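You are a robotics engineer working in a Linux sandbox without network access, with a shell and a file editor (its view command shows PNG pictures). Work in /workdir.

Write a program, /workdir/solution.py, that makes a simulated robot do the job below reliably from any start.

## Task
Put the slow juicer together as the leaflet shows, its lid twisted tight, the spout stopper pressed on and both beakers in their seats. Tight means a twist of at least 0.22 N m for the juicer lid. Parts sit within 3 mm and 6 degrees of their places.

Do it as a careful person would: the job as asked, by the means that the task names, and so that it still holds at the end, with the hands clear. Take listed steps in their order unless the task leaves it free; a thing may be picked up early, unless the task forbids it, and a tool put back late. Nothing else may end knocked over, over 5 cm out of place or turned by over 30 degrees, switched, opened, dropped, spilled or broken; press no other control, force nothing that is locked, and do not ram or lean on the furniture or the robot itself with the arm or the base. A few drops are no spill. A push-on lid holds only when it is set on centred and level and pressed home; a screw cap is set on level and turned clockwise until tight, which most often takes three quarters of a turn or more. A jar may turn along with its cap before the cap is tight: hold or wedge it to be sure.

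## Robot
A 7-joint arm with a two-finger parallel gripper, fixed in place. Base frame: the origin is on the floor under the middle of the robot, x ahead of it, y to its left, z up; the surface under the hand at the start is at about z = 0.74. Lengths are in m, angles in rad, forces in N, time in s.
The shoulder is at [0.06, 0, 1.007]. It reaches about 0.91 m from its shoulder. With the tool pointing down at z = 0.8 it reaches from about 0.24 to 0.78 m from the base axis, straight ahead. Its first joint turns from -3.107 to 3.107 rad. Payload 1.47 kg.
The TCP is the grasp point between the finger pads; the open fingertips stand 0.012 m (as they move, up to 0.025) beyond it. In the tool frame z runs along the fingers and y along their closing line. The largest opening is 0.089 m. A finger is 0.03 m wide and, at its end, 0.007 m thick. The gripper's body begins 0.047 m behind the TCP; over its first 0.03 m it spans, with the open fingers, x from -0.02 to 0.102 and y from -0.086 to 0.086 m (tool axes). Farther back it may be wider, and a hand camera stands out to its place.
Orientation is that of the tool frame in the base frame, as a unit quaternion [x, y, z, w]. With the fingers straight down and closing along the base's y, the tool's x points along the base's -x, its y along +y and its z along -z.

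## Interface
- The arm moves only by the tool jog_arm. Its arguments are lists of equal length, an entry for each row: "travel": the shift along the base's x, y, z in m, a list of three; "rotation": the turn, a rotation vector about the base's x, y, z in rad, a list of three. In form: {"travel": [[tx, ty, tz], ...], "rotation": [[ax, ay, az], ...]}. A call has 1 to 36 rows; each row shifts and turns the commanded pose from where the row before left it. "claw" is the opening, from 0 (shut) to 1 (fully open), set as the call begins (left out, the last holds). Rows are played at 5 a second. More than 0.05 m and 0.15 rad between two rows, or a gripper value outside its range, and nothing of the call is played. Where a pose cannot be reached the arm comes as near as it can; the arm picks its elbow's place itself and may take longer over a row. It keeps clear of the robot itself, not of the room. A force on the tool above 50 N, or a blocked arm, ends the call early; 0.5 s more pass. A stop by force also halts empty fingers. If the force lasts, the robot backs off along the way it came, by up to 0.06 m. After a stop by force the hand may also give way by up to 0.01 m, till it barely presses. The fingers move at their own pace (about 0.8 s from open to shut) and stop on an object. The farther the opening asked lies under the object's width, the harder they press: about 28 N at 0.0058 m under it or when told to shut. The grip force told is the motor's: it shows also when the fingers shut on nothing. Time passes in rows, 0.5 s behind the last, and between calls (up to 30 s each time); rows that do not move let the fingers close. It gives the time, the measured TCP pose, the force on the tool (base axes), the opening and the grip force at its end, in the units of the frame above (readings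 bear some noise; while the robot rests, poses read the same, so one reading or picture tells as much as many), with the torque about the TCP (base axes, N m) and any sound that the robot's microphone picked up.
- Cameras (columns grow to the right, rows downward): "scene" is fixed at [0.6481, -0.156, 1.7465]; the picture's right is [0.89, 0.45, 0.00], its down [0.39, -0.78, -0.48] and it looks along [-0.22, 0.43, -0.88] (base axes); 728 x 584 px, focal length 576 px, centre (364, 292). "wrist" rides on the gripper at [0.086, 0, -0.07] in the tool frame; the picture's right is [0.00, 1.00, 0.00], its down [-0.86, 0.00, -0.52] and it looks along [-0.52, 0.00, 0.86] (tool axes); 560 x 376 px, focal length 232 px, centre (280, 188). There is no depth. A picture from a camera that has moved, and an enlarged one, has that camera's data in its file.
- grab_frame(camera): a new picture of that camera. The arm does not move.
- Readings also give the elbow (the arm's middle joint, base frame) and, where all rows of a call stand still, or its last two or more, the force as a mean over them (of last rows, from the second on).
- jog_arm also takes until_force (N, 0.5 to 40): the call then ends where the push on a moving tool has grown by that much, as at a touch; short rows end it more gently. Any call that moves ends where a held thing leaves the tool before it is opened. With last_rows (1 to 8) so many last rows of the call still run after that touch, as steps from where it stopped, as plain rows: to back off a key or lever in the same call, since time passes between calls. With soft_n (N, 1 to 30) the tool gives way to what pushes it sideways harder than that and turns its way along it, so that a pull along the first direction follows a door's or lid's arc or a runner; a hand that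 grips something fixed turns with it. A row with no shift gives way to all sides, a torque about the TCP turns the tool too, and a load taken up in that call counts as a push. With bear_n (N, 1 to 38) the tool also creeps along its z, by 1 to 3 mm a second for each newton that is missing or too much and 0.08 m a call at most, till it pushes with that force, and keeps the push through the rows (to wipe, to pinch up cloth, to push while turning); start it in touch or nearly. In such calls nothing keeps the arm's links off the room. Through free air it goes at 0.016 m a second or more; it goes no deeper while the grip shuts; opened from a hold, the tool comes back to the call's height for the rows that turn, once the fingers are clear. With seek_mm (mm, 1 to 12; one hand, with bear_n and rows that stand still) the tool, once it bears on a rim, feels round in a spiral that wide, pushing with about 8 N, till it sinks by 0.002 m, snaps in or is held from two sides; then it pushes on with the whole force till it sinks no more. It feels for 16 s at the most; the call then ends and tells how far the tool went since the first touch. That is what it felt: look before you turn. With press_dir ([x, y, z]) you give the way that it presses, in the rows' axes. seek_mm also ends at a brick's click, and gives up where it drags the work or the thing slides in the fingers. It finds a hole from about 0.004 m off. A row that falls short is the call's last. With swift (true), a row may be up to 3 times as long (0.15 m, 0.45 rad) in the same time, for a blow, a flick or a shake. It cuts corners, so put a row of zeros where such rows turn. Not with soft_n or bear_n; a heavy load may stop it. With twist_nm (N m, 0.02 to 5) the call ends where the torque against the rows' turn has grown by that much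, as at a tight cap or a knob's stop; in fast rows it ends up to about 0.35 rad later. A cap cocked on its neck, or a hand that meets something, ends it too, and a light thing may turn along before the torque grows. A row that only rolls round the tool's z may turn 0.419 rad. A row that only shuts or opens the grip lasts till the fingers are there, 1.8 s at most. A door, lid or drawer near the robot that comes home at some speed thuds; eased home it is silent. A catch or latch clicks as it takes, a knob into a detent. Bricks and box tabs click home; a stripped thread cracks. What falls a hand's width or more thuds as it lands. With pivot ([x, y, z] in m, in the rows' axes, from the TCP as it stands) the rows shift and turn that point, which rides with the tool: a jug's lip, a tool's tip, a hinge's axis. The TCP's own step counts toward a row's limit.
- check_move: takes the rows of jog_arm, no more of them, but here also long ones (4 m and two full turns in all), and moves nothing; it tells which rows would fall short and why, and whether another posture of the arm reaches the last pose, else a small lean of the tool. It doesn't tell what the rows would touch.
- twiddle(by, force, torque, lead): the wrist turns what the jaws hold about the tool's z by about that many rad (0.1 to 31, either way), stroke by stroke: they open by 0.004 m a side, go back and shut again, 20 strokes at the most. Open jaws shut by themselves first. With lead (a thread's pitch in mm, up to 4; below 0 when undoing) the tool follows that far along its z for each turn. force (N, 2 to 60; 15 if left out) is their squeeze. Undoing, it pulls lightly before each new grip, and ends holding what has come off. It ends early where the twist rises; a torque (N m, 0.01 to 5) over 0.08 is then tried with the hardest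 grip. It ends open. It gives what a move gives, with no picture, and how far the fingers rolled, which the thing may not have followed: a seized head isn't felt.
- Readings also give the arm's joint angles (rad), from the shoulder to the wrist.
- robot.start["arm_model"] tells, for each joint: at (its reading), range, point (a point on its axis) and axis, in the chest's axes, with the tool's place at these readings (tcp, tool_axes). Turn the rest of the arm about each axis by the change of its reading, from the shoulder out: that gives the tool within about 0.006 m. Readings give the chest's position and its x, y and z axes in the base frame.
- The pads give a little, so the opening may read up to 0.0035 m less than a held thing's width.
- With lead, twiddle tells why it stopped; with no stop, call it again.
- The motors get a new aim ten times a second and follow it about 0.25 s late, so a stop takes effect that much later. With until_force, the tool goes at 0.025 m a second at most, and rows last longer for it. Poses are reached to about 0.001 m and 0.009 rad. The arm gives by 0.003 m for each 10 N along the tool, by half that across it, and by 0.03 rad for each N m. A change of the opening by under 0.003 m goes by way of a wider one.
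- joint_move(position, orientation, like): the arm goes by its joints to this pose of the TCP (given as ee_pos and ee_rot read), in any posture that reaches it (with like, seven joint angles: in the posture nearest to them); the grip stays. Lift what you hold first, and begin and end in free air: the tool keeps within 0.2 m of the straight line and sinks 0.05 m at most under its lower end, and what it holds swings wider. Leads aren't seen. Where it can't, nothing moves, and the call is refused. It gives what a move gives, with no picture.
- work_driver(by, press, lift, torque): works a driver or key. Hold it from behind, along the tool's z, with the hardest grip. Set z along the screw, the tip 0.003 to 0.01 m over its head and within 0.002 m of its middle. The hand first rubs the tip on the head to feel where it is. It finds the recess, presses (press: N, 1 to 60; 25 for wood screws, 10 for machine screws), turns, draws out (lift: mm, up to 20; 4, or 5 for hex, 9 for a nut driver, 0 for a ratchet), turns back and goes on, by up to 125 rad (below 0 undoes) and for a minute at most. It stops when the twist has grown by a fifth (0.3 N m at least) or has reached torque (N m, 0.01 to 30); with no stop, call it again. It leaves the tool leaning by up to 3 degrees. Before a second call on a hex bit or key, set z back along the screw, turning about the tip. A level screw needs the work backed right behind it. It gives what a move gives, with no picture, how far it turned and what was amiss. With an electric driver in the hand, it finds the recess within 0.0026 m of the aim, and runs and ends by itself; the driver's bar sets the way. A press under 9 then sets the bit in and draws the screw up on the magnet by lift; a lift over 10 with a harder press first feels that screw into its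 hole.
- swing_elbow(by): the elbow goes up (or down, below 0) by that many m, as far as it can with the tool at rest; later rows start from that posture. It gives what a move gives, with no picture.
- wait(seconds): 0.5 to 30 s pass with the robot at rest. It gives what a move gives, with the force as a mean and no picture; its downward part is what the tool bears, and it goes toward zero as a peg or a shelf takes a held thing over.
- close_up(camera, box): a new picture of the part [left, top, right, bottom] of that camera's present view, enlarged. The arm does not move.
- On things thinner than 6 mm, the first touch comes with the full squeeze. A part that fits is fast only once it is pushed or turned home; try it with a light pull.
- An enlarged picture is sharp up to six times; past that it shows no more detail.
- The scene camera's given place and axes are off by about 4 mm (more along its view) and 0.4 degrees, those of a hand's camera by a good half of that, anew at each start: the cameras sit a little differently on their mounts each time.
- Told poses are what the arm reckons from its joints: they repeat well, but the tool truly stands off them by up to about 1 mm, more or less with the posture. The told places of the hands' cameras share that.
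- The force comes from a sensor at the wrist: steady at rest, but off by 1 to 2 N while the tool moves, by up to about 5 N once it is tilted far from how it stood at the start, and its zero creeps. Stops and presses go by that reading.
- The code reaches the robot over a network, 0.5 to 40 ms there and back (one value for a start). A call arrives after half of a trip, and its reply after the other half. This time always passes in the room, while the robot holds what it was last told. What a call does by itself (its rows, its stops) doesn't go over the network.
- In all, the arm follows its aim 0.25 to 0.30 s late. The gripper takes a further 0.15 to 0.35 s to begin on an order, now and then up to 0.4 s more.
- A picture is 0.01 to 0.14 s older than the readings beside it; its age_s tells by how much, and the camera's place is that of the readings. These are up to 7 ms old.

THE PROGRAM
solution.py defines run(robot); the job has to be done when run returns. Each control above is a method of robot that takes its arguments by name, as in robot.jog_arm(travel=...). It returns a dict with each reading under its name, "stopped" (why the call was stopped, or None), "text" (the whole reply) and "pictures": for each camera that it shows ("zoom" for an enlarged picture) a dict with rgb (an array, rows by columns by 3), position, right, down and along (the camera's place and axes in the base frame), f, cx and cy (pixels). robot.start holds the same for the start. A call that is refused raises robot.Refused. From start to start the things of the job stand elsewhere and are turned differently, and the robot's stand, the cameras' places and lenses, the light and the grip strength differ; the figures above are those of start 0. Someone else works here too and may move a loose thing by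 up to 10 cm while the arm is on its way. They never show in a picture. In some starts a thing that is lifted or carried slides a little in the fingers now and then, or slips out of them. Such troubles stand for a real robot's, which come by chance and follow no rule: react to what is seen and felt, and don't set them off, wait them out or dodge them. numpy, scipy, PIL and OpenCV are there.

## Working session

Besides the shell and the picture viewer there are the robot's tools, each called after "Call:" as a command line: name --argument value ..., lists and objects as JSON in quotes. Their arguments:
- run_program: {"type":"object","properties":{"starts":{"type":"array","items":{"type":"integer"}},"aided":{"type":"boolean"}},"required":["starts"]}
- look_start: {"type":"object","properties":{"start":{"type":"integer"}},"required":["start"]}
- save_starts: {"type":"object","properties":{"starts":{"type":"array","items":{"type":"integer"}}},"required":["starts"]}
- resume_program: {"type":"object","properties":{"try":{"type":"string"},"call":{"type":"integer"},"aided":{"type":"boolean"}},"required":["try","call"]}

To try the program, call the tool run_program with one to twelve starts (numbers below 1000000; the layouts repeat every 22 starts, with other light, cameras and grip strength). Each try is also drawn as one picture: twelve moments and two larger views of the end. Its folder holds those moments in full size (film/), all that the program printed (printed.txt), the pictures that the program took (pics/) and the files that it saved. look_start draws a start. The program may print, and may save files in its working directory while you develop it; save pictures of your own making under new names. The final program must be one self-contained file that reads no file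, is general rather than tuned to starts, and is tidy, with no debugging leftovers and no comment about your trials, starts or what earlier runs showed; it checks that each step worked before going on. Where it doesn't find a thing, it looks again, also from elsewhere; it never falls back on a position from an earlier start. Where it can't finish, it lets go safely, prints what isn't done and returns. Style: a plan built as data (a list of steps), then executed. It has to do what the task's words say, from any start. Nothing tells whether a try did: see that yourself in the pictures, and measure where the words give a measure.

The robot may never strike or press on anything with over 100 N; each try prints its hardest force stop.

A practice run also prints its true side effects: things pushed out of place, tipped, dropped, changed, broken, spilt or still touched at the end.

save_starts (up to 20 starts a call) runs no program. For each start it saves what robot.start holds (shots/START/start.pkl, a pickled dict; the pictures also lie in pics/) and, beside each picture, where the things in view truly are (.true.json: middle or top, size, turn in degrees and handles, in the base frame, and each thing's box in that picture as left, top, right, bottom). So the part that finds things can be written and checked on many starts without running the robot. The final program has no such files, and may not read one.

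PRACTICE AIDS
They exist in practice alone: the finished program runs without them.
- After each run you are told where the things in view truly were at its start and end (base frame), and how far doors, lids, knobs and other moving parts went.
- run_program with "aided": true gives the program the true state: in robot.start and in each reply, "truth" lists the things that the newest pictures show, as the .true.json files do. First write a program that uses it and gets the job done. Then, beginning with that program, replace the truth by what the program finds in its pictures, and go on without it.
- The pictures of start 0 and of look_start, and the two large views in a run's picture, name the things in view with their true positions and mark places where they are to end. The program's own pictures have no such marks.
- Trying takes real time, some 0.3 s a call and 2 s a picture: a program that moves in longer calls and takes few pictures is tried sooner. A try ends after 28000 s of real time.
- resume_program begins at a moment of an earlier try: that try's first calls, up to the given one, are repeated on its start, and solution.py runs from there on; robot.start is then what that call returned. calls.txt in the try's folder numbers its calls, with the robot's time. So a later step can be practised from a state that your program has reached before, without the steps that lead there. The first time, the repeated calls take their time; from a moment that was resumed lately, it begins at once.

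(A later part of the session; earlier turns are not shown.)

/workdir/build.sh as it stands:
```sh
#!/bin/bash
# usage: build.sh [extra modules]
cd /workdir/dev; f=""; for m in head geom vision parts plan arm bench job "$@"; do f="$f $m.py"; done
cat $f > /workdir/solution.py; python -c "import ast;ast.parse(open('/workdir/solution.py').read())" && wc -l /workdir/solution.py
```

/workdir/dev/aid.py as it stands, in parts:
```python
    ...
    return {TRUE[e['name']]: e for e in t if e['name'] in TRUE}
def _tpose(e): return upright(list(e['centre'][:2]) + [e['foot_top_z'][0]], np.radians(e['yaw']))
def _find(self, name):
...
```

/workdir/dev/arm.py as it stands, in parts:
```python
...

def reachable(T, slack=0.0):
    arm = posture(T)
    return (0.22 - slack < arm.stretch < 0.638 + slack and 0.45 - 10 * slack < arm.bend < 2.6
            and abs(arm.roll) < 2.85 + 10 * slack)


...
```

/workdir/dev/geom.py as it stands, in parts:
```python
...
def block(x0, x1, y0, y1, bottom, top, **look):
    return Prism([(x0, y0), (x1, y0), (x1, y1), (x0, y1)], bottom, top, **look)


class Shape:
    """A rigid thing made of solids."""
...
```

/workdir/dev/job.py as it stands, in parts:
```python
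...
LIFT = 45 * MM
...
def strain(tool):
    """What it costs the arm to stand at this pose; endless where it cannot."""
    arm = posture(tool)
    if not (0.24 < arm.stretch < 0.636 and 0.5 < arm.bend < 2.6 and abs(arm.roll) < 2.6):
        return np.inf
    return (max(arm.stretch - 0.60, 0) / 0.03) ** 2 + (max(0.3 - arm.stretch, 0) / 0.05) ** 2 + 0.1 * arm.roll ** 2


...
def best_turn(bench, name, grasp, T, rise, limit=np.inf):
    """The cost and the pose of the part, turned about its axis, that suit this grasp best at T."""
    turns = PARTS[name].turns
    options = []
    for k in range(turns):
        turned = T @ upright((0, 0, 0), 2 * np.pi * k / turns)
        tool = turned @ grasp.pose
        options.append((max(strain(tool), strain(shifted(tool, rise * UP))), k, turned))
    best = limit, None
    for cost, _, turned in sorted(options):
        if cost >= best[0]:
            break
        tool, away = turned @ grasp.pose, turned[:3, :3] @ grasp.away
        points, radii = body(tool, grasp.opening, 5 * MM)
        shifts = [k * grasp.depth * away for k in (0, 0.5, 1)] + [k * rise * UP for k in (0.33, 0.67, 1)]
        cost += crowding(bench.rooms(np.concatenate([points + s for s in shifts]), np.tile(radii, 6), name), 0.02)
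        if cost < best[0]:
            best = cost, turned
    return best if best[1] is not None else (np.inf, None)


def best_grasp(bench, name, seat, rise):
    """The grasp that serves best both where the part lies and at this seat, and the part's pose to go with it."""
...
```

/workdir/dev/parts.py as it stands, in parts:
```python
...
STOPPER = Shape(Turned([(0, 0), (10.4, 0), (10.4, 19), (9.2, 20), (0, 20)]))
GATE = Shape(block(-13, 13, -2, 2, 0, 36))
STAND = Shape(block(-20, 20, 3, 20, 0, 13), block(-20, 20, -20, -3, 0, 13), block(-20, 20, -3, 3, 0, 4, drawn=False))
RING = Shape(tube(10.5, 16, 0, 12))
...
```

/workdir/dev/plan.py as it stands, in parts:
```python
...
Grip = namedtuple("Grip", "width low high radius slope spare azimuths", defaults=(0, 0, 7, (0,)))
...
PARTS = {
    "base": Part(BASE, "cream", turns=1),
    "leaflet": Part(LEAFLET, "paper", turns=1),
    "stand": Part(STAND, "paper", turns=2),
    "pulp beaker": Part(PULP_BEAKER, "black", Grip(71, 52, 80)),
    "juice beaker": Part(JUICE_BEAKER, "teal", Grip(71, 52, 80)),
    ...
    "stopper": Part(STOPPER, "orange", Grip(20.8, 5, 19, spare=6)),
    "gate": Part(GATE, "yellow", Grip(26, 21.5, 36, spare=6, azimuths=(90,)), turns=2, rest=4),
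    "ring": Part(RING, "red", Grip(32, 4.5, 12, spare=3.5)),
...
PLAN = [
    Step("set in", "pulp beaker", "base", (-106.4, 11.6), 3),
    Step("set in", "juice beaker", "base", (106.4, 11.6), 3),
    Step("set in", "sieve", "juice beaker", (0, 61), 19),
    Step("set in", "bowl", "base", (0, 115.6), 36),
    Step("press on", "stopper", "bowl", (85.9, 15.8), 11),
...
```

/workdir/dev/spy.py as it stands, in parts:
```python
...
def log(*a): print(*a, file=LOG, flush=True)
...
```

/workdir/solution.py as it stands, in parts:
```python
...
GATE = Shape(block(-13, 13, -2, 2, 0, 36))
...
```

```bash
cd /workdir/dev; python - <<'E'
import re
def sub(f,a,b):
    s=open(f).read(); assert a in s,(f,a); open(f,'w').write(s.replace(a,b))
sub('parts.py','GATE = Shape(block(-13, 13, -2, 2, 0, 36))','GATE = Shape(block(-2, 2, -13, 13, 0, 36))')
sub('parts.py','STAND = Shape(block(-20, 20, 3, 20, 0, 13), block(-20, 20, -20, -3, 0, 13), block(-20, 20, -3, 3, 0, 4, drawn=False))','STAND = Shape(block(3, 20, -20, 20, 0, 13), block(-20, -3, -20, 20, 0, 13), block(-3, 3, -20, 20, 0, 4, drawn=False))')
sub('plan.py','Grip(26, 21.5, 36, spare=6, azimuths=(90,))','Grip(26, 21.5, 36, spare=6)')
sub('aid.py',"np.radians(e['yaw']))","np.radians(e['yaw'] + 90 * (e['name'] in ('pulp gate', 'small drying stand'))))")
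sub('../tmp/pl.py',"np.radians(e['yaw']))","np.radians(e['yaw'] + 90 * (e['name'] in ('pulp gate', 'small drying stand'))))")
sub('job.py','0.24 < arm.stretch < 0.636 and 0.5 < arm.bend < 2.6','0.21 < arm.stretch < 0.636 and 0.28 < arm.bend < 2.6')
sub('job.py','(max(0.3 - arm.stretch, 0) / 0.05) ** 2','(max(0.27 - arm.stretch, 0) / 0.05) ** 2')
sub('arm.py','''    return (0.22 - slack < arm.stretch < 0.638 + slack and 0.45 - 10 * slack < arm.bend < 2.6
            and abs(arm.roll) < 2.85 + 10 * slack)''','''    return 0.2 < arm.stretch < 0.64 and 0.22 < arm.bend < 2.7 and abs(arm.roll) < 2.85''')
sub('arm.py','def reachable(T, slack=0.0):','def reachable(T):')
sub('job.py','''        if cost < best[0]:
            there, _ = best_turn(bench, name, grasp, seat, rise, best[0] - cost)
            here, T = best_turn(bench, name, grasp, bench.poses[name], LIFT, best[0] - cost - there)
            if T is not None:
                best = cost + there + here, grasp, T
''','''        for T, height in ((seat, rise), (bench.poses[name], LIFT)):
            if cost < best[0]:
                more, turned = best_turn(bench, name, grasp, T, height, best[0] - cost)
                cost += more
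        if cost < best[0]:
            best = cost, grasp, turned
''')
E
cd ..; ./build.sh spy aid; python tmp/pl.py 0 1 6 7 12
```

```text
1155 /workdir/solution.py
start 0 missing {'leaflet'} base 0.6
   pulp be@0.63:0/0.1 juice b@0.80:24/3.9 sieve@0.39:0/1.4 bowl@0.81:24/3.8 stopper@0.35:0/1.5 gate@0.45:8/7.6 ring@0.40:0/5.9 cage@0.66:0/4.7 basket@0.55:0/2.0 auger@0.77:16/3.0 lid@0.56:0/0.0 hopper@0.71:0/0.0 pusher@0.45:8/1.0 12s
start 1 missing {'leaflet'} base 0.55
   pulp be@0.47:0/0.1 juice b@0.74:16/1.5 sieve@0.41:0/1.4 bowl@0.65:0/0.0 stopper@0.69:0/1.7 gate@0.38:8/2.8 ring@0.69:0/6.4 cage@0.77:16/6.1 basket@0.58:0/2.0 auger@0.50:0/0.5 lid@0.49:0/0.0 hopper@0.60:0/0.1 pusher@0.74:16/1.9 10s
start 6 missing {'leaflet'} base 0.6
   pulp be@0.63:0/0.1 juice b@0.78:16/2.7 sieve@0.39:0/1.4 bowl@0.75:8/1.1 stopper@0.37:0/1.6 gate@0.42:8/2.7 ring@0.72:NONE cage@0.68:0/4.7 basket@0.54:0/2.0 auger@0.66:0/0.5 lid@0.45:0/0.1 hopper@0.60:0/0.0 pusher@0.56:8/1.0 11s
start 7 missing {'leaflet'} base 0.65
   pulp be@0.69:8/0.5 juice b@0.70:8/0.5 sieve@0.52:0/1.4 bowl@0.82:24/4.1 stopper@0.52:0/1.6 gate@0.51:8/6.1 ring@0.42:0/6.0 cage@0.72:8/4.8 basket@0.60:8/2.4 auger@0.46:8/0.8 lid@0.58:8/0.5 hopper@0.67:0/0.0 pusher@0.46:16/2.0 10s
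start 12 missing {'leaflet'} base 0.53
   pulp be@0.67:0/0.1 juice b@0.68:0/0.3 sieve@0.43:0/1.4 bowl@0.78:16/2.1 stopper@0.63:0/5.8 gate@0.40:8/8.3 ring@0.33:0/6.0 cage@0.58:0/4.7 basket@0.43:0/2.0 auger@0.63:0/0.5 lid@0.63:0/0.0 hopper@0.49:0/0.1 pusher@0.52:0/0.7 15s
```

Call:
run_program --starts '[4]' --aided true

```text
start 4: the program ran to its end; ended at 202 s after 152 calls; force stops 0; side effects: juicer bowl is still touched; picture: runs/007_start4/film.png
truly, at the start (base frame, m): juicer base middle [0.462, 0.378, 0.815], turned -45.0 degrees; juice beaker middle [0.137, 0.624, 0.78], turned -32.0 degrees; pulp beaker middle [0.66, -0.015, 0.78], turned -23.0 degrees; juice sieve middle [0.351, 0.247, 0.755], turned -59.0 degrees; juicer bowl middle [0.337, 0.657, 0.767], turned 53.0 degrees; pulp gate middle [0.446, 0.169, 0.762], turned -44.0 degrees; sealing ring middle [0.3, 0.364, 0.746], turned 54.0 degrees; wiper cage middle [0.818, 0.139, 0.773], turned 150.0 degrees; strainer basket middle [0.553, 0.135, 0.781], turned 7.0 degrees; juicer auger middle [0.433, 0.051, 0.782], turned 171.0 degrees; feed hopper middle [0.031, 0.561, 0.76], turned -17.0 degrees; food pusher middle [0.671, 0.227, 0.783], turned -91.0 degrees; spout stopper middle [0.603, 0.392, 0.75], turned 45.0 degrees; juicer lid middle [0.189, 0.434, 0.79], turned -47.0 degrees; small drying stand middle [0.446, 0.169, 0.746], turned -44.0 degrees; slow juicer leaflet middle [0.674, 0.545, 0.873], turned -52.0 degrees
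truly, at the end (base frame, m): juicer base middle [0.462, 0.378, 0.815], turned -45.0 degrees; juice beaker middle [0.536, 0.304, 0.793], turned -149.0 degrees; pulp beaker middle [0.388, 0.452, 0.793], turned 105.0 degrees; juice sieve middle [0.537, 0.304, 0.83], turned -90.0 degrees; juicer bowl middle [0.46, 0.378, 0.945], turned -49.0 degrees; pulp gate middle [0.446, 0.169, 0.762], turned -44.0 degrees; sealing ring middle [0.3, 0.364, 0.746], turned 54.0 degrees; wiper cage middle [0.818, 0.139, 0.773], turned 150.0 degrees; strainer basket middle [0.553, 0.135, 0.781], turned 7.0 degrees; juicer auger middle [0.433, 0.051, 0.782], turned 171.0 degrees; feed hopper middle [0.031, 0.561, 0.76], turned -17.0 degrees; food pusher middle [0.671, 0.227, 0.783], turned -91.0 degrees; spout stopper middle [0.603, 0.392, 0.75], turned 45.0 degrees; juicer lid middle [0.189, 0.434, 0.79], turned -47.0 degrees; slow juicer leaflet middle [0.674, 0.545, 0.873], turned -52.0 degrees; small drying stand middle [0.446, 0.169, 0.746], turned -44.0 degrees
missing {'leaflet'}
corr [ 1.54 -0.12  1.17] [-1.74 -0.62 -0.54]
== set in pulp beaker 33.5 34
    lowered 1.97
    seated [-0.32 -0.39  1.35] 9.14 814.06
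== set in juice beaker 75.0 82
    lowered 2.2
    seated [-0.24  0.38  1.68] 5.81 589.32
== set in sieve 132.8 162
    lowered 1.56
    seated [0.92 0.01 1.4 ] 4.21 750.12
== set in bowl 166.8 212
FIND bowl
Traceback (most recent call last):
  File "solution.py", line 1153, in run
    job.tighten(step) if step.action == 'tighten' else job.set_in(step)
                                                       ~~~~~~~~~~^^^^^^
  File "solution.py", line 1034, in set_in
    home = self.bring(step)
  File "solution.py", line 1002, in bring
    self.check_hold(view)
    ~~~~~~~~~~~~~~~^^^^^^
  File "solution.py", line 989, in check_hold
    raise Trouble(f"the {self.held} is not in the fingers as it should be")
<run_path>.Trouble: the bowl is not in the fingers as it should be
```

```bash
cd /workdir
cut -c1-260 runs/007_start4/log.txt; ls runs/007_start4 | head -5; du -sh runs/007_start4; df -h . | tail -1
```

```text
  #1 joint_move t=3.2 rows=0 {'position': [0.1803744728810643, 0.43360118343773685, 1.1]} pos [ 179.8  433.6 1100.2] F [0.0, 0.0, 0.0] M [0.02, 0.01, 0.01] gap 88.8 0.0 q [ 0.64 -0.52  0.53  2.23  0.39  0.94 -0.29] 
  #2 jog_arm t=4.1 rows=2 {} pos [ 181.3  434.  1100.3] F [0.0, 0.0, 0.0] M [0.0, 0.0, 0.01] gap 88.8 0.2 q [ 0.64 -0.52  0.53  2.23  0.39  0.94 -0.3 ] 
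  #5 jog_arm t=7.3 rows=7 {} pos [ 374.   324.  1099.8] F [-0.1, 0.0, -0.2] M [0.03, -0.01, -0.01] gap 88.8 0.1 q [ 0.36 -0.47  0.36  2.24  0.25  0.9  -0.19] 
  #8 jog_arm t=10.2 rows=7 {} pos [ 490.7  134.4 1099.5] F [0.0, 0.0, 0.3] M [0.0, 0.01, 0.0] gap 88.8 0.1 q [ 0.09 -0.44  0.18  2.24  0.1   0.89 -0.07] 
missing {'leaflet'}
  #11 jog_arm t=16.0 rows=21 {'claw': 1.0} pos [461.9 378.4 964.4] F [0.0, -0.4, 0.1] M [0.06, 0.0, 0.01] gap 88.8 0.2 q [ 0.29  0.32  0.55  1.69 -0.18  1.19  2.33] 
  fit1 #13 base share 0.62 d [1.93 0.24 0.97] [-0.09 -0.07 -0.35] at [463.54 376.8  740.97] 0.7s true-fit [-1.56  1.05 -1.47] tilt 0 yaw -45.0 vs -45.3
  #14 jog_arm t=21.4 rows=15 {'claw': 1.0} pos [461.9 378.2 944.7] F [0.1, -0.4, 0.2] M [0.06, 0.02, 0.01] gap 88.8 0.0 q [ 0.1   0.38  0.76  1.73 -0.29  1.15  0.95] 
  fit2 #16 base share 0.57 d [0.18 0.91 0.55] [-0.01 -0.08 -0.33] at [462.77 378.51 740.55] 0.7s true-fit [-0.7  -0.59 -1.05] tilt 0 yaw -45.0 vs -45.3
  #17 jog_arm t=27.1 rows=17 {'claw': 1.0} pos [ 461.7  378.3 1003.8] F [-0.1, -0.5, -0.2] M [0.08, -0.02, 0.0] gap 88.8 0.0 q [-0.09  0.45  1.06  1.59 -0.4   1.34 -0.49] 
  fit3 #19 base share 0.54 d [-1.01  0.22  0.78] [ 0.22  0.01 -0.01] at [461.44 378.88 740.78] 0.6s true-fit [ 0.76 -0.66 -1.28] tilt 0 yaw -45.0 vs -45.0
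  #20 jog_arm t=32.5 rows=16 {'claw': 1.0} pos [462.3 377.8 944.3] F [0.3, -0.3, 0.1] M [0.04, 0.03, 0.0] gap 88.8 0.0 q [-0.24  0.67  1.28  1.7  -0.67  1.29 -1.76] 
  fit4 #22 base share 0.63 d [ 0.35 -1.89  0.83] [-0.01  0.05 -0.12] at [460.91 376.42 740.83] 0.6s true-fit [ 1.03  1.62 -1.33] tilt 0 yaw -45.0 vs -45.1
corr [ 1.54 -0.12  1.17] [-1.74 -0.62 -0.54]
== set in pulp beaker 33.5 34
  #23 jog_arm t=41.6 rows=29 {'claw': 1.0} pos [660.6 -14.  888.6] F [0.1, -0.3, 0.4] M [0.05, 0.0, 0.01] gap 88.8 0.1 q [-0.45  0.58  0.55  1.56 -0.32  1.1   0.31] 
  fit5 #25 pulp beaker share 0.72 d [ 0.05 -0.93 -0.12] [0. 0. 0.] at [659.68 -15.88 739.88] 0.1s true-fit [0.22 0.92 0.12] tilt 0 yaw -23.0 vs -23.0
  #26 jog_arm t=44.1 rows=4 {'claw': 0.955056179775281} pos [658.9 -15.3 853.4] F [-0.2, -0.5, 0.4] M [0.06, -0.05, 0.01] gap 85.3 0.0 q [-0.46  0.62  0.55  1.61 -0.37  1.02  0.34] 
  fit6 #28 pulp beaker share 0.77 d [ 0.03 -0.05  0.26] [ 0.  0. -0.] at [659.69 -15.94 740.14] 0.1s true-fit [ 0.21  0.98 -0.14] tilt 0 yaw -23.0 vs -23.0
  #29 jog_arm t=45.9 rows=1 {} pos [660.1 -15.9 851. ] F [-0.1, -0.3, 0.3] M [0.05, -0.02, 0.0] gap 85.3 0.0 q [-0.47  0.63  0.55  1.61 -0.37  1.02  0.34] 
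  #30 jog_arm t=46.6 rows=1 {} pos [660.  -15.  849.7] F [-0.2, -0.2, 0.2] M [0.04, -0.02, 0.01] gap 85.3 0.1 q [-0.46  0.62  0.55  1.61 -0.38  1.01  0.35] 
  #31 jog_arm t=47.3 rows=1 {} pos [660.  -14.9 851. ] F [-0.1, -0.1, -0.2] M [0.03, -0.02, 0.0] gap 85.3 0.1 q [-0.47  0.62  0.55  1.62 -0.36  1.    0.34] 
  #32 jog_arm t=50.0 rows=11 {'until_force': 5} pos [659.9 -15.5 810.3] F [0.0, -0.4, 0.1] M [0.06, -0.02, 0.01] gap 85.3 0.0 q [-0.45  0.68  0.52  1.64 -0.4   0.93  0.35] 
  #33 jog_arm t=50.9 rows=1 {} pos [659.7 -15.4 810.6] F [-0.1, -0.3, -0.1] M [0.05, -0.01, 0.01] gap 85.3 0.1 q [-0.44  0.68  0.51  1.64 -0.4   0.93  0.36] 
  #34 jog_arm t=51.6 rows=1 {} pos [660.1 -15.3 811.6] F [0.0, -0.2, -0.1] M [0.02, 0.0, 0.02] gap 85.3 0.1 q [-0.45  0.68  0.52  1.64 -0.39  0.93  0.35] 
  #35 jog_arm t=52.3 rows=1 {} pos [660.2 -15.3 810.6] F [-0.4, -0.2, -0.2] M [0.04, -0.07, 0.01] gap 85.3 0.0 q [-0.44  0.68  0.51  1.64 -0.4   0.93  0.36] 
  #36 jog_arm t=54.2 rows=1 {'claw': 0.0} pos [660.3 -15.4 810.9] F [0.0, -0.3, 0.2] M [0.05, -0.02, 0.01] gap 68.8 21.8 q [-0.44  0.68  0.51  1.64 -0.4   0.93  0.36] 
  #37 jog_arm t=55.5 rows=4 {} pos [659.5 -15.  855.3] F [0.0, -0.3, -0.9] M [0.05, -0.02, 0.0] gap 68.8 21.8 q [-0.45  0.61  0.53  1.61 -0.36  1.01  0.34] 
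  #38 jog_arm t=61.9 rows=28 {} pos [387.3 454.1 987. ] F [0.1, -0.7, -0.4] M [0.1, 0.03, -0.01] gap 68.8 21.4 q [ 0.13  0.48  1.03  1.6  -0.42  1.3  -0.87] 
  fit7 #40 pulp beaker share 0.73 d [-0.03 -0.39 -0.4 ] [0.03 0.1  0.  ] at [387.17 452.88 916.46] 0.2s true-fit [-0.45  0.98 -0.46] tilt 0 yaw 105.0 vs 119.8
  fit8 #40 base share 0.55 d [-0.34  0.23 -0.07] [0.   0.   0.24] at [461.96 378.03 739.93] 0.7s true-fit [ 0.04 -0.03 -0.43] tilt 0 yaw -45.0 vs -45.0
  #41 jog_arm t=66.1 rows=7 {} pos [386.8 453.7 829.8] F [-0.3, 0.0, -0.2] M [0.01, -0.04, 0.0] gap 68.8 21.5 q [ 0.19  0.65  0.89  1.82 -0.62  0.96 -0.74] 
  fit9 #43 pulp beaker share 0.71 d [ 0.11  0.1  -0.17] [-0.01  0.24 -0.  ] at [386.78 453.24 759.49] 0.2s true-fit [-0.64  0.79 -0.49] tilt 0 yaw 105.0 vs 119.8
  fit10 #43 base share 0.60 d [ 1.8  -1.37  0.2 ] [ 0.03  0.   -0.44] at [462.27 375.79 740.13] 0.2s true-fit [-0.24  2.24 -0.63] tilt 0 yaw -45.0 vs -45.4
  #44 jog_arm t=68.3 rows=1 {} pos [387.1 452.4 830.1] F [0.2, 0.1, -0.6] M [-0.01, 0.01, 0.0] gap 68.8 21.6 q [ 0.19  0.65  0.89  1.83 -0.62  0.96 -0.74] 
  #45 jog_arm t=69.0 rows=1 {} pos [387.9 452.4 829.3] F [0.2, 0.0, -0.8] M [0.01, 0.02, 0.01] gap 68.8 21.7 q [ 0.2   0.66  0.88  1.81 -0.62  0.98 -0.74] 
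  #46 jog_arm t=69.8 rows=1 {} pos [387.8 452.5 830.9] F [0.1, -0.2, -0.8] M [0.03, 0.01, 0.0] gap 68.8 22.0 q [ 0.19  0.65  0.89  1.82 -0.62  0.96 -0.74] 
  #47 jog_arm t=71.3 rows=6 {'until_force': 4} pos [387.4 452.9 823.9] F [-0.2, -0.2, 0.4] M [0.02, 0.03, 0.01] gap 68.8 21.8 q [ 0.2   0.66  0.88  1.82 -0.63  0.95 -0.74] stopped in row 5: the force on the tool changed by as much as was asked; the commanded p
    lowered 1.97
  #48 jog_arm t=72.4 rows=1 {'claw': 0.955056179775281} pos [387.7 451.9 823.7] F [0.0, -0.1, 0.0] M [0.02, -0.01, 0.01] gap 85.3 0.1 q [ 0.19  0.66  0.88  1.83 -0.63  0.95 -0.74] 
  #49 jog_arm t=73.9 rows=5 {} pos [387.2 452.5 867.1] F [0.1, -0.3, -0.1] M [0.04, 0.0, 0.0] gap 85.3 0.1 q [ 0.16  0.59  0.93  1.8  -0.56  1.03 -0.78] 
  fit11 #51 pulp beaker share 0.81 d [-0.99 -0.06 -0.62] [-0.07 -0.38 -0.  ] at [388.06 451.46 753.09] 0.1s true-fit [-0.1   0.8  -0.09] tilt 0 yaw 105.0 vs 119.9
    seated [-0.32 -0.39  1.35] 9.14 814.06
== set in juice beaker 75.0 82
  #52 jog_arm t=78.2 rows=12 {'claw': 1.0} pos [136.7 624.2 889.1] F [-0.1, 0.1, -0.1] M [-0.01, -0.03, 0.02] gap 88.8 0.0 q [ 0.91  0.77  0.8   1.39 -0.56  1.22  0.22] 
  fit12 #54 juice beaker share 0.64 d [ 0.27 -0.72  0.04] [ 0.  0. -0.] at [136.85 623.25 740.04] 0.1s true-fit [ 0.06  0.81 -0.04] tilt 0 yaw -32.0 vs -32.0
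  #55 jog_arm t=80.7 rows=4 {'claw': 0.955056179775281} pos [136.4 624.3 853.3] F [0.2, 0.0, 0.2] M [0.0, -0.01, 0.01] gap 84.8 0.1 q [ 0.91  0.81  0.77  1.43 -0.59  1.15  0.23] 
  fit13 #57 juice beaker share 0.66 d [0.19 0.02 0.17] [0. 0. 0.] at [137.02 623.17 740.21] 0.1s true-fit [-0.11  0.89 -0.21] tilt 0 yaw -32.0 vs -32.0
  #58 jog_arm t=82.5 rows=1 {} pos [137.1 623.6 850.6] F [-0.2, -0.1, -0.1] M [0.02, -0.05, 0.0] gap 84.8 0.0 q [ 0.91  0.81  0.77  1.44 -0.59  1.14  0.24] 
  #59 jog_arm t=83.2 rows=1 {} pos [137.5 624.1 851.6] F [0.3, 0.0, -0.2] M [0.0, 0.03, 0.01] gap 84.8 0.1 q [ 0.9   0.8   0.77  1.44 -0.59  1.13  0.23] 
  #60 jog_arm t=83.9 rows=1 {} pos [136.7 623.7 850.6] F [0.0, -0.2, 0.0] M [0.03, -0.01, 0.0] gap 84.8 0.0 q [ 0.9   0.8   0.77  1.44 -0.59  1.13  0.24] 
  #61 jog_arm t=86.5 rows=10 {'until_force': 5} pos [137.1 623.1 810. ] F [-0.2, -0.3, 0.0] M [0.03, -0.04, 0.02] gap 84.8 0.1 q [ 0.93  0.86  0.73  1.46 -0.62  1.07  0.25] 
  #62 jog_arm t=87.2 rows=1 {} pos [136.9 624.  811.3] F [0.0, -0.1, -0.2] M [0.0, -0.01, 0.0] gap 84.8 0.1 q [ 0.92  0.85  0.73  1.47 -0.62  1.06  0.26] 
  #63 jog_arm t=87.9 rows=1 {} pos [137.1 623.  811.4] F [-0.1, -0.2, -0.1] M [0.04, -0.03, 0.01] gap 84.8 0.1 q [ 0.92  0.85  0.73  1.47 -0.62  1.06  0.25] 
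  #64 jog_arm t=88.6 rows=1 {} pos [138.1 624.4 810.7] F [-0.2, -0.1, 0.0] M [0.01, -0.05, -0.01] gap 84.8 0.1 q [ 0.93  0.86  0.73  1.45 -0.62  1.07  0.25] 
  #65 jog_arm t=90.3 rows=1 {'claw': 0.0} pos [137.7 624.4 811. ] F [-0.3, -0.4, -0.1] M [0.05, -0.05, 0.01] gap 71.2 22.1 q [ 0.93  0.86  0.73  1.45 -0.62  1.07  0.25] 
  #66 jog_arm t=91.6 rows=4 {} pos [137.7 623.8 855.9] F [0.0, -0.1, -0.8] M [0.02, -0.02, 0.0] gap 71.2 21.4 q [ 0.92  0.8   0.76  1.42 -0.57  1.15  0.22] 
  #67 jog_arm t=97.0 rows=23 {} pos [538.3 300.4 986.6] F [-0.1, 0.0, -0.7] M [-0.01, -0.03, 0.0] gap 71.2 21.8 q [ 0.27  0.33  0.35  1.58 -0.12  1.26  1.16] 
  fit14 #69 juice beaker share 0.57 d [-0.06 -0.14 -0.39] [ 0.03  0.03 -0.  ] at [537.59 300.19 916.06] 0.1s true-fit [ 0.41  0.61 -1.06] tilt 0 yaw -150.0 vs -30.1
  fit15 #69 base share 0.55 d [-0.99  1.42 -0.02] [-0.    0.   -0.28] at [462.58 377.49 740.11] 0.7s true-fit [-0.56  0.54 -0.61] tilt 0 yaw -45.0 vs -45.7
  #70 jog_arm t=101.1 rows=7 {} pos [536.7 301.9 830.4] F [-0.1, -0.2, -0.3] M [0.03, -0.03, 0.0] gap 71.2 21.5 q [ 0.26  0.5   0.34  1.81 -0.2   0.87  1.23] 
  fit16 #72 juice beaker share 0.57 d [ 0.15 -0.02 -0.01] [ 0.03 -0.03 -0.  ] at [536.11 301.32 759.65] 0.1s true-fit [-0.23  0.85 -0.65] tilt 0 yaw -150.0 vs -30.6
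  fit17 #72 base share 0.45 d [-2.01 -0.94 -0.18] [0.02 0.01 0.82] at [460.5  378.27 739.92] 0.2s true-fit [ 1.53 -0.21 -0.42] tilt 0 yaw -45.0 vs -44.9
  #73 jog_arm t=104.7 rows=7 {} pos [537.9 302.1 987.1] F [0.0, 0.0, -0.6] M [-0.01, -0.02, 0.01] gap 71.2 21.9 q [ 0.25  0.34  0.37  1.58 -0.12  1.26  1.17] 
  fit18 #75 juice beaker share 0.57 d [-0.13  0.03 -0.03] [-0.    0.04 -0.  ] at [537.18 301.67 916.39] 0.2s true-fit [-0.28  0.47 -0.39] tilt 0 yaw -150.0 vs -30.6
  fit19 #75 base share 0.60 d [0.02 0.08 0.01] [-0.    0.    0.23] at [462.65 377.53 740.12] 0.7s true-fit [-0.63  0.49 -0.62] tilt 0 yaw -45.0 vs -45.5
  #76 jog_arm t=108.8 rows=7 {} pos [537.6 301.9 829.6] F [0.0, 0.0, -0.5] M [0.0, -0.03, 0.0] gap 71.2 22.0 q [ 0.25  0.5   0.36  1.81 -0.21  0.87  1.24] 
  fit20 #78 juice beaker share 0.49 d [ 0.15 -0.04  0.01] [ 0.02 -0.03 -0.  ] at [536.99 301.72 759.96] 0.2s true-fit [-0.08  0.45 -0.96] tilt 0 yaw -150.0 vs -30.6
  fit21 #78 base share 0.42 d [-2.02 -1.12 -0.03] [0.02 0.   0.65] at [460.44 378.19 740.09] 0.2s true-fit [ 1.6  -0.14 -0.59] tilt 0 yaw -45.0 vs -44.8
  #79 jog_arm t=112.5 rows=7 {} pos [538.3 302.6 986.4] F [-0.1, 0.0, -0.8] M [0.0, -0.02, 0.0] gap 71.2 22.0 q [ 0.24  0.34  0.39  1.57 -0.13  1.26  1.18] 
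  fit22 #81 juice beaker share 0.56 d [-0.16  0.02 -0.03] [0.01 0.11 0.  ] at [537.86 301.72 915.75] 0.1s true-fit [ 0.21  1.08 -0.75] tilt 0 yaw -150.0 vs -30.6
  fit23 #81 base share 0.59 d [-0.14  0.18  0.12] [-0.    0.    0.11] at [462.68 377.77 740.24] 0.6s true-fit [-0.66  0.26 -0.74] tilt 0 yaw -45.0 vs -45.3
  #82 jog_arm t=116.4 rows=7 {} pos [537.6 302.4 829.3] F [0.1, -0.1, -0.6] M [0.01, -0.01, 0.0] gap 71.2 21.1 q [ 0.27  0.5   0.33  1.81 -0.2   0.87  1.23] 
  fit24 #84 juice beaker share 0.51 d [ 0.15 -0.01  0.07] [ 0.02 -0.14  0.  ] at [537.14 302.22 759.62] 0.1s true-fit [-0.24  0.98 -0.62] tilt 0 yaw -150.0 vs -30.6
  fit25 #84 base share 0.43 d [-1.94 -1.34 -0.16] [0.01 0.01 0.59] at [460.36 378.2  740.08] 0.2s true-fit [ 1.66 -0.16 -0.58] tilt 0 yaw -45.0 vs -44.8
  #85 jog_arm t=120.0 rows=7 {} pos [538.6 301.9 986.9] F [-0.3, -0.2, -0.8] M [0.01, -0.07, 0.0] gap 71.2 21.6 q [ 0.26  0.34  0.36  1.57 -0.12  1.27  1.17] 
  fit26 #87 juice beaker share 0.55 d [-0.11  0.05  0.01] [-0.01  0.06  0.  ] at [537.45 301.78 916.46] 0.1s true-fit [ 0.26  1.33 -0.46] tilt 0 yaw -150.0 vs -30.5
  fit27 #87 base share 0.62 d [ 0.26 -0.23 -0.09] [ 0.    0.   -0.06] at [462.7  377.42 740.15] 0.6s true-fit [-0.68  0.61 -0.65] tilt 0 yaw -45.0 vs -45.4
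  #88 jog_arm t=124.0 rows=7 {} pos [538.2 302.6 830.2] F [0.3, -0.1, -0.3] M [0.03, 0.01, 0.0] gap 71.2 21.9 q [ 0.26  0.51  0.35  1.79 -0.22  0.89  1.23] 
  fit28 #90 juice beaker share 0.50 d [ 0.16 -0.02 -0.07] [0.   0.04 0.  ] at [537.43 301.37 759.37] 0.1s true-fit [ 0.41  1.38 -0.37] tilt 0 yaw -150.0 vs -30.0
  fit29 #90 base share 0.46 d [-2.02 -1.16 -0.16] [0.02 0.01 0.55] at [460.46 378.05 739.99] 0.2s true-fit [ 1.57  0.01 -0.49] tilt 0 yaw -45.0 vs -44.9
  #91 jog_arm t=126.1 rows=1 {} pos [536.2 303.3 830.3] F [0.0, 0.0, -0.8] M [0.0, -0.02, 0.0] gap 71.2 22.0 q [ 0.25  0.5   0.36  1.81 -0.21  0.87  1.24] 
  #92 jog_arm t=126.8 rows=1 {} pos [536.3 303.3 830.3] F [0.0, 0.0, -0.8] M [0.01, -0.03, 0.0] gap 71.2 21.9 q [ 0.25  0.5   0.36  1.81 -0.21  0.87  1.24] 
  #93 jog_arm t=127.5 rows=1 {} pos [536.7 303.6 829.1] F [0.0, 0.1, -0.9] M [-0.01, -0.02, 0.0] gap 71.2 21.9 q [ 0.25  0.51  0.36  1.8  -0.21  0.88  1.23] 
  #94 jog_arm t=129.0 rows=6 {'until_force': 4} pos [536.4 303.8 824.1] F [-0.4, 0.1, 0.4] M [-0.02, -0.08, 0.01] gap 71.2 22.0 q [ 0.25  0.52  0.35  1.8  -0.22  0.87  1.23] stopped in row 5: the force on the tool changed by as much as was asked; the commanded
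    lowered 2.2
  #95 jog_arm t=130.3 rows=1 {'claw': 0.955056179775281} pos [536.4 303.8 824.1] F [-0.2, 0.1, 0.0] M [-0.02, -0.05, 0.0] gap 85.3 0.0 q [ 0.25  0.52  0.35  1.8  -0.22  0.87  1.23] 
  #96 jog_arm t=131.8 rows=5 {} pos [536.5 303.5 867.2] F [-0.1, -0.1, -0.2] M [0.01, -0.03, -0.01] gap 85.3 0.0 q [ 0.24  0.45  0.37  1.77 -0.18  0.96  1.21] 
  fit30 #98 juice beaker share 0.59 d [ 0.31  0.12 -0.51] [ 0.05 -0.54  0.  ] at [535.86 303.45 753.25] 0.1s true-fit [ 0.24  0.47 -0.25] tilt 0 yaw -149.0 vs -30.0
    seated [-0.24  0.38  1.68] 5.81 589.32
== set in sieve 132.8 162
  #99 jog_arm t=137.2 rows=14 {'claw': 1.0} pos [351.1 247.8 889.8] F [-0.2, -0.2, 0.2] M [0.02, -0.05, 0.01] gap 88.8 0.1 q [ 0.24 -0.2   0.46  2.47  0.12  0.86  0.33] 
  fit31 #101 sieve share 0.83 d [ 0.82  0.3  -0.1 ] [0. 0. 0.] at [351.68 246.45 739.9 ] 0.1s true-fit [-0.68  0.55 -0.4 ] tilt 0 yaw -59.0 vs -59.0
  #102 jog_arm t=140.1 rows=6 {'claw': 0.8179775280898878} pos [351.9 246.6 807.2] F [0.0, 0.0, 0.0] M [0.0, -0.02, 0.0] gap 72.8 0.0 q [ 0.22  0.01  0.48  2.56 -0.01  0.57  0.43] 
  fit32 #104 sieve share 0.80 d [ 0.04 -0.56  0.27] [0. 0. 0.] at [351.22 246.14 740.17] 0.1s true-fit [-0.22  0.86 -0.67] tilt 0 yaw -59.0 vs -59.0
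  #105 jog_arm t=141.9 rows=1 {} pos [351.6 246.9 805.2] F [-0.1, -0.4, -0.1] M [0.05, -0.05, 0.0] gap 72.8 0.0 q [ 0.22  0.02  0.48  2.56 -0.02  0.57  0.43] 
  #106 jog_arm t=142.6 rows=1 {} pos [350.7 246.5 803.7] F [-0.3, -0.1, -0.2] M [0.02, -0.06, 0.0] gap 72.8 0.1 q [ 0.22  0.02  0.48  2.57 -0.02  0.56  0.44] 
  #107 jog_arm t=143.4 rows=1 {} pos [351.7 246.7 804.9] F [0.0, -0.3, -0.1] M [0.04, -0.01, 0.0] gap 72.8 0.1 q [0.21 0.02 0.48 2.56 0.   0.57 0.42] 
  #108 jog_arm t=145.1 rows=6 {'until_force': 5} pos [350.7 247.1 784.4] F [0.1, 0.0, 0.0] M [-0.01, 0.0, 0.0] gap 72.8 0.0 q [ 0.22  0.08  0.47  2.57 -0.09  0.5   0.49] 
  #109 jog_arm t=145.8 rows=1 {} pos [352.  246.3 784.6] F [-0.2, 0.0, 0.1] M [0.01, -0.04, 0.0] gap 72.8 0.0 q [ 0.22  0.08  0.47  2.57 -0.09  0.5   0.48] 
  #110 jog_arm t=146.5 rows=1 {} pos [350.8 247.  784.4] F [0.0, -0.2, 0.0] M [0.02, -0.01, 0.0] gap 72.8 0.1 q [ 0.22  0.08  0.47  2.57 -0.09  0.5   0.49] 
  #111 jog_arm t=147.2 rows=1 {} pos [350.9 246.9 784.4] F [-0.1, -0.1, -0.1] M [0.01, -0.04, 0.0] gap 72.8 0.1 q [ 0.22  0.09  0.47  2.57 -0.06  0.5   0.46] 
  #112 jog_arm t=149.0 rows=1 {'claw': 0.0} pos [350.9 246.9 784.5] F [-0.2, 0.0, 0.0] M [-0.01, -0.05, 0.0] gap 57.2 21.8 q [ 0.22  0.09  0.47  2.57 -0.06  0.5   0.46] 
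  #113 jog_arm t=150.4 rows=4 {} pos [351.2 246.9 829.1] F [0.0, -0.3, -0.6] M [0.02, -0.03, -0.01] gap 57.2 22.0 q [ 0.22 -0.06  0.48  2.54  0.06  0.65  0.38] 
  #114 jog_arm t=153.5 rows=11 {} pos [536.  303.8 959.3] F [-0.2, -0.1, -0.6] M [0.01, -0.06, 0.0] gap 56.8 21.6 q [ 0.22  0.35  0.41  1.65 -0.14  1.18  0.93] 
  fit33 #116 sieve share 0.75 d [0.02 0.21 5.63] [-0.    1.47 -0.  ] at [537.3  302.59 909.31] 0.1s true-fit [0.12 1.27 0.2 ] tilt 2 yaw -90.0 vs -15.2
  fit34 #116 base share 0.52 d [-0.    1.72 -0.34] [-0.    0.   -1.04] at [461.67 379.27 739.66] 0.6s true-fit [ 0.37 -1.21 -0.16] tilt 0 yaw -45.0 vs -45.9
  #117 jog_arm t=157.0 rows=5 {} pos [535.2 303.5 888.6] F [-0.3, -0.2, -0.4] M [0.02, -0.07, -0.01] gap 56.8 21.0 q [ 0.22  0.43  0.39  1.74 -0.15  1.02  0.93] 
  fit35 #119 sieve share 0.73 d [ 0.26  0.05 -0.16] [ 0.02 -0.23  0.  ] at [535.68 302.95 838.97] 0.2s true-fit [ 0.3   1.02 -0.47] tilt 0 yaw -90.0 vs -15.1
  fit36 #119 juice beaker share 0.62 d [-0.16  0.21  0.11] [ 0.02 -0.04 -0.  ] at [535.67 303.58 753.02] 0.1s true-fit [ 0.27  0.48 -0.02] tilt 0 yaw -149.0 vs -31.0
  #120 jog_arm t=159.0 rows=1 {} pos [534.8 304.2 887.2] F [-0.2, 0.2, -0.4] M [-0.03, -0.06, 0.0] gap 56.8 22.0 q [ 0.22  0.43  0.39  1.75 -0.15  1.02  0.92] 
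  #121 jog_arm t=159.7 rows=1 {} pos [536.  304.4 888.2] F [-0.2, -0.1, -0.5] M [0.01, -0.05, 0.0] gap 56.8 22.1 q [ 0.22  0.43  0.39  1.74 -0.15  1.02  0.92] 
  #122 jog_arm t=160.4 rows=1 {} pos [535.1 304.  887.9] F [-0.2, 0.0, -0.5] M [0.01, -0.03, -0.01] gap 56.8 21.4 q [ 0.23  0.43  0.39  1.74 -0.16  1.02  0.93] 
  #123 jog_arm t=163.4 rows=13 {'until_force': 4} pos [536.  304.  865.4] F [-0.4, -0.1, 0.8] M [-0.05, -0.03, -0.01] gap 56.8 22.1 q [ 0.2   0.46  0.42  1.76 -0.19  0.97  0.95] stopped in row 12: the force on the tool changed by as much as was asked; the comm
    lowered 1.56
  #124 jog_arm t=164.7 rows=1 {'claw': 0.8179775280898878} pos [536.  304.  865.3] F [0.0, 0.1, 0.0] M [-0.02, -0.03, -0.01] gap 72.4 0.0 q [ 0.2   0.46  0.42  1.76 -0.19  0.97  0.95] 
  #125 jog_arm t=165.8 rows=3 {} pos [535.5 304.7 888.7] F [-0.3, -0.2, -0.1] M [0.04, -0.06, -0.01] gap 72.4 0.1 q [ 0.2   0.43  0.43  1.74 -0.17  1.03  0.94] 
  fit37 #127 sieve share 0.75 d [ 0.17  0.04 -0.16] [0.25 0.09 0.  ] at [536.52 303.36 815.42] 0.1s true-fit [ 0.47  0.71 -0.92] tilt 0 yaw -90.0 vs -15.2
    seated [0.92 0.01 1.4 ] 4.21 750.12
== set in bowl 166.8 212
  #128 jog_arm t=173.4 rows=27 {'claw': 1.0} pos [297.  625.5 889.4] F [-0.2, 0.0, 0.1] M [-0.01, -0.05, -0.01] gap 88.8 0.0 q [ 0.78  0.94  0.81  1.09 -0.64  1.35 -0.74] 
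  fit38 #130 bowl share 0.51 d [-2.54 -1.56 -0.29] [ 0.    0.   -0.08] at [336.72 654.03 739.71] 0.8s true-fit [-0.96  1.33 -0.21] tilt 0 yaw 53.0 vs 52.9
  #131 jog_arm t=176.8 rows=5 {'claw': 0.22247191011235953} pos [297.1 624.3 834.3] F [-0.2, -0.1, 0.2] M [0.03, -0.05, -0.01] gap 20.0 0.0 q [ 0.76  0.98  0.78  1.18 -0.67  1.23 -0.72] 
  fit39 #133 bowl share 0.05 d [ 0.03 -0.07  0.  ] [0.   0.   0.18] at [336.8  654.02 739.72] 0.3s true-fit [43.97 56.34 -0.22] tilt 0 yaw 52.0 vs 53.1
FIND bowl
  #135 jog_arm t=182.5 rows=9 {'claw': 1.0} pos [333.4 699.6 891.4] F [-0.2, 0.0, 0.0] M [-0.01, -0.06, -0.01] gap 88.8 0.0 q [ 0.83  1.06  0.73  0.9  -0.54  1.1  -0.33] 
  fit40 #137 bowl share 0.48 d [-2.74 -1.   -0.04] [ 0.   0.  -0.2] at [381.1  709.23 739.96] 0.8s true-fit [-0.37  1.16 -0.46] tilt 0 yaw 52.0 vs 51.8
  #138 jog_arm t=186.0 rows=5 {'claw': 0.22247191011235953} pos [332.7 697.6 837.6] F [-0.1, 0.1, -0.1] M [-0.01, -0.04, -0.01] gap 19.2 0.1 q [ 0.79  1.1   0.74  1.   -0.6   0.98 -0.29] 
  fit41 #140 bowl share 0.50 d [-0.14 -0.09 -0.23] [ 0.   0.  -0.1] at [381.08 709.06 739.73] 0.3s true-fit [-0.35  1.33 -0.23] tilt 0 yaw 52.0 vs 51.7
  #141 jog_arm t=188.2 rows=1 {} pos [331.7 697.2 834.8] F [-0.1, 0.0, 0.1] M [0.0, -0.04, -0.01] gap 19.2 0.1 q [ 0.79  1.1   0.73  1.01 -0.6   0.98 -0.29] 
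  #142 jog_arm t=188.9 rows=1 {} pos [333.1 696.5 834.8] F [0.0, 0.1, 0.0] M [-0.03, -0.02, 0.0] gap 19.2 0.0 q [ 0.8   1.11  0.73  0.99 -0.6   0.99 -0.29] 
  #143 jog_arm t=189.6 rows=1 {} pos [331.7 697.8 834.4] F [-0.1, 0.1, 0.0] M [-0.01, -0.03, 0.0] gap 19.2 0.0 q [ 0.79  1.1   0.73  1.02 -0.6   0.97 -0.29] 
  #144 jog_arm t=192.1 rows=10 {'until_force': 5} pos [332.9 696.4 793.9] F [-0.4, 0.1, 0.0] M [-0.02, -0.08, -0.01] gap 19.2 0.1 q [ 0.8   1.16  0.71  1.03 -0.62  0.9  -0.29] 
  #145 jog_arm t=192.8 rows=1 {} pos [332.5 697.3 795.1] F [-0.1, 0.1, 0.0] M [-0.01, -0.02, 0.0] gap 19.2 0.1 q [ 0.8   1.16  0.71  1.01 -0.61  0.92 -0.29] 
  #146 jog_arm t=193.5 rows=1 {} pos [332.5 697.1 794. ] F [0.0, -0.1, 0.0] M [0.01, -0.02, 0.01] gap 19.2 0.1 q [ 0.8   1.16  0.7   1.02 -0.61  0.9  -0.29] 
  #147 jog_arm t=194.2 rows=1 {} pos [331.7 696.9 795.5] F [0.0, 0.2, -0.2] M [-0.02, -0.02, 0.01] gap 19.2 0.1 q [ 0.8   1.15  0.71  1.03 -0.61  0.9  -0.29] 
  #148 jog_arm t=195.4 rows=1 {'claw': 0.0} pos [331.7 696.8 795.5] F [0.4, 0.3, 0.1] M [-0.09, 0.06, 0.01] gap 6.4 22.2 q [ 0.81  1.16  0.7   1.01 -0.61  0.92 -0.29] 
  #149 jog_arm t=196.7 rows=4 {} pos [331.8 696.9 839.3] F [-0.2, -0.4, -2.0] M [0.06, 0.04, -0.01] gap 6.4 21.7 q [ 0.8   1.1   0.72  1.   -0.58  0.99 -0.3 ] 
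  #150 jog_arm t=201.3 rows=20 {} pos [454.9 428.4 972.4] F [-0.1, 0.2, -1.3] M [0.05, -0.01, -0.01] gap 6.4 21.8 q [ 0.47  0.28  0.48  1.76 -0.41  1.    1.12] 
  fit42 #152 bowl share 0.44 d [-3.62 -0.28 -1.49] [-0.34  0.12  0.39] at [457.66 378.26 917.42] 0.4s true-fit [1.04 1.04 0.07] tilt 1 yaw -49.0 vs -45.3
calls.txt
film
film.png
fit001.jpg
fit001.pkl
40M	runs/007_start4
/dev/vda        252G  1.7G   80G   3% /
```

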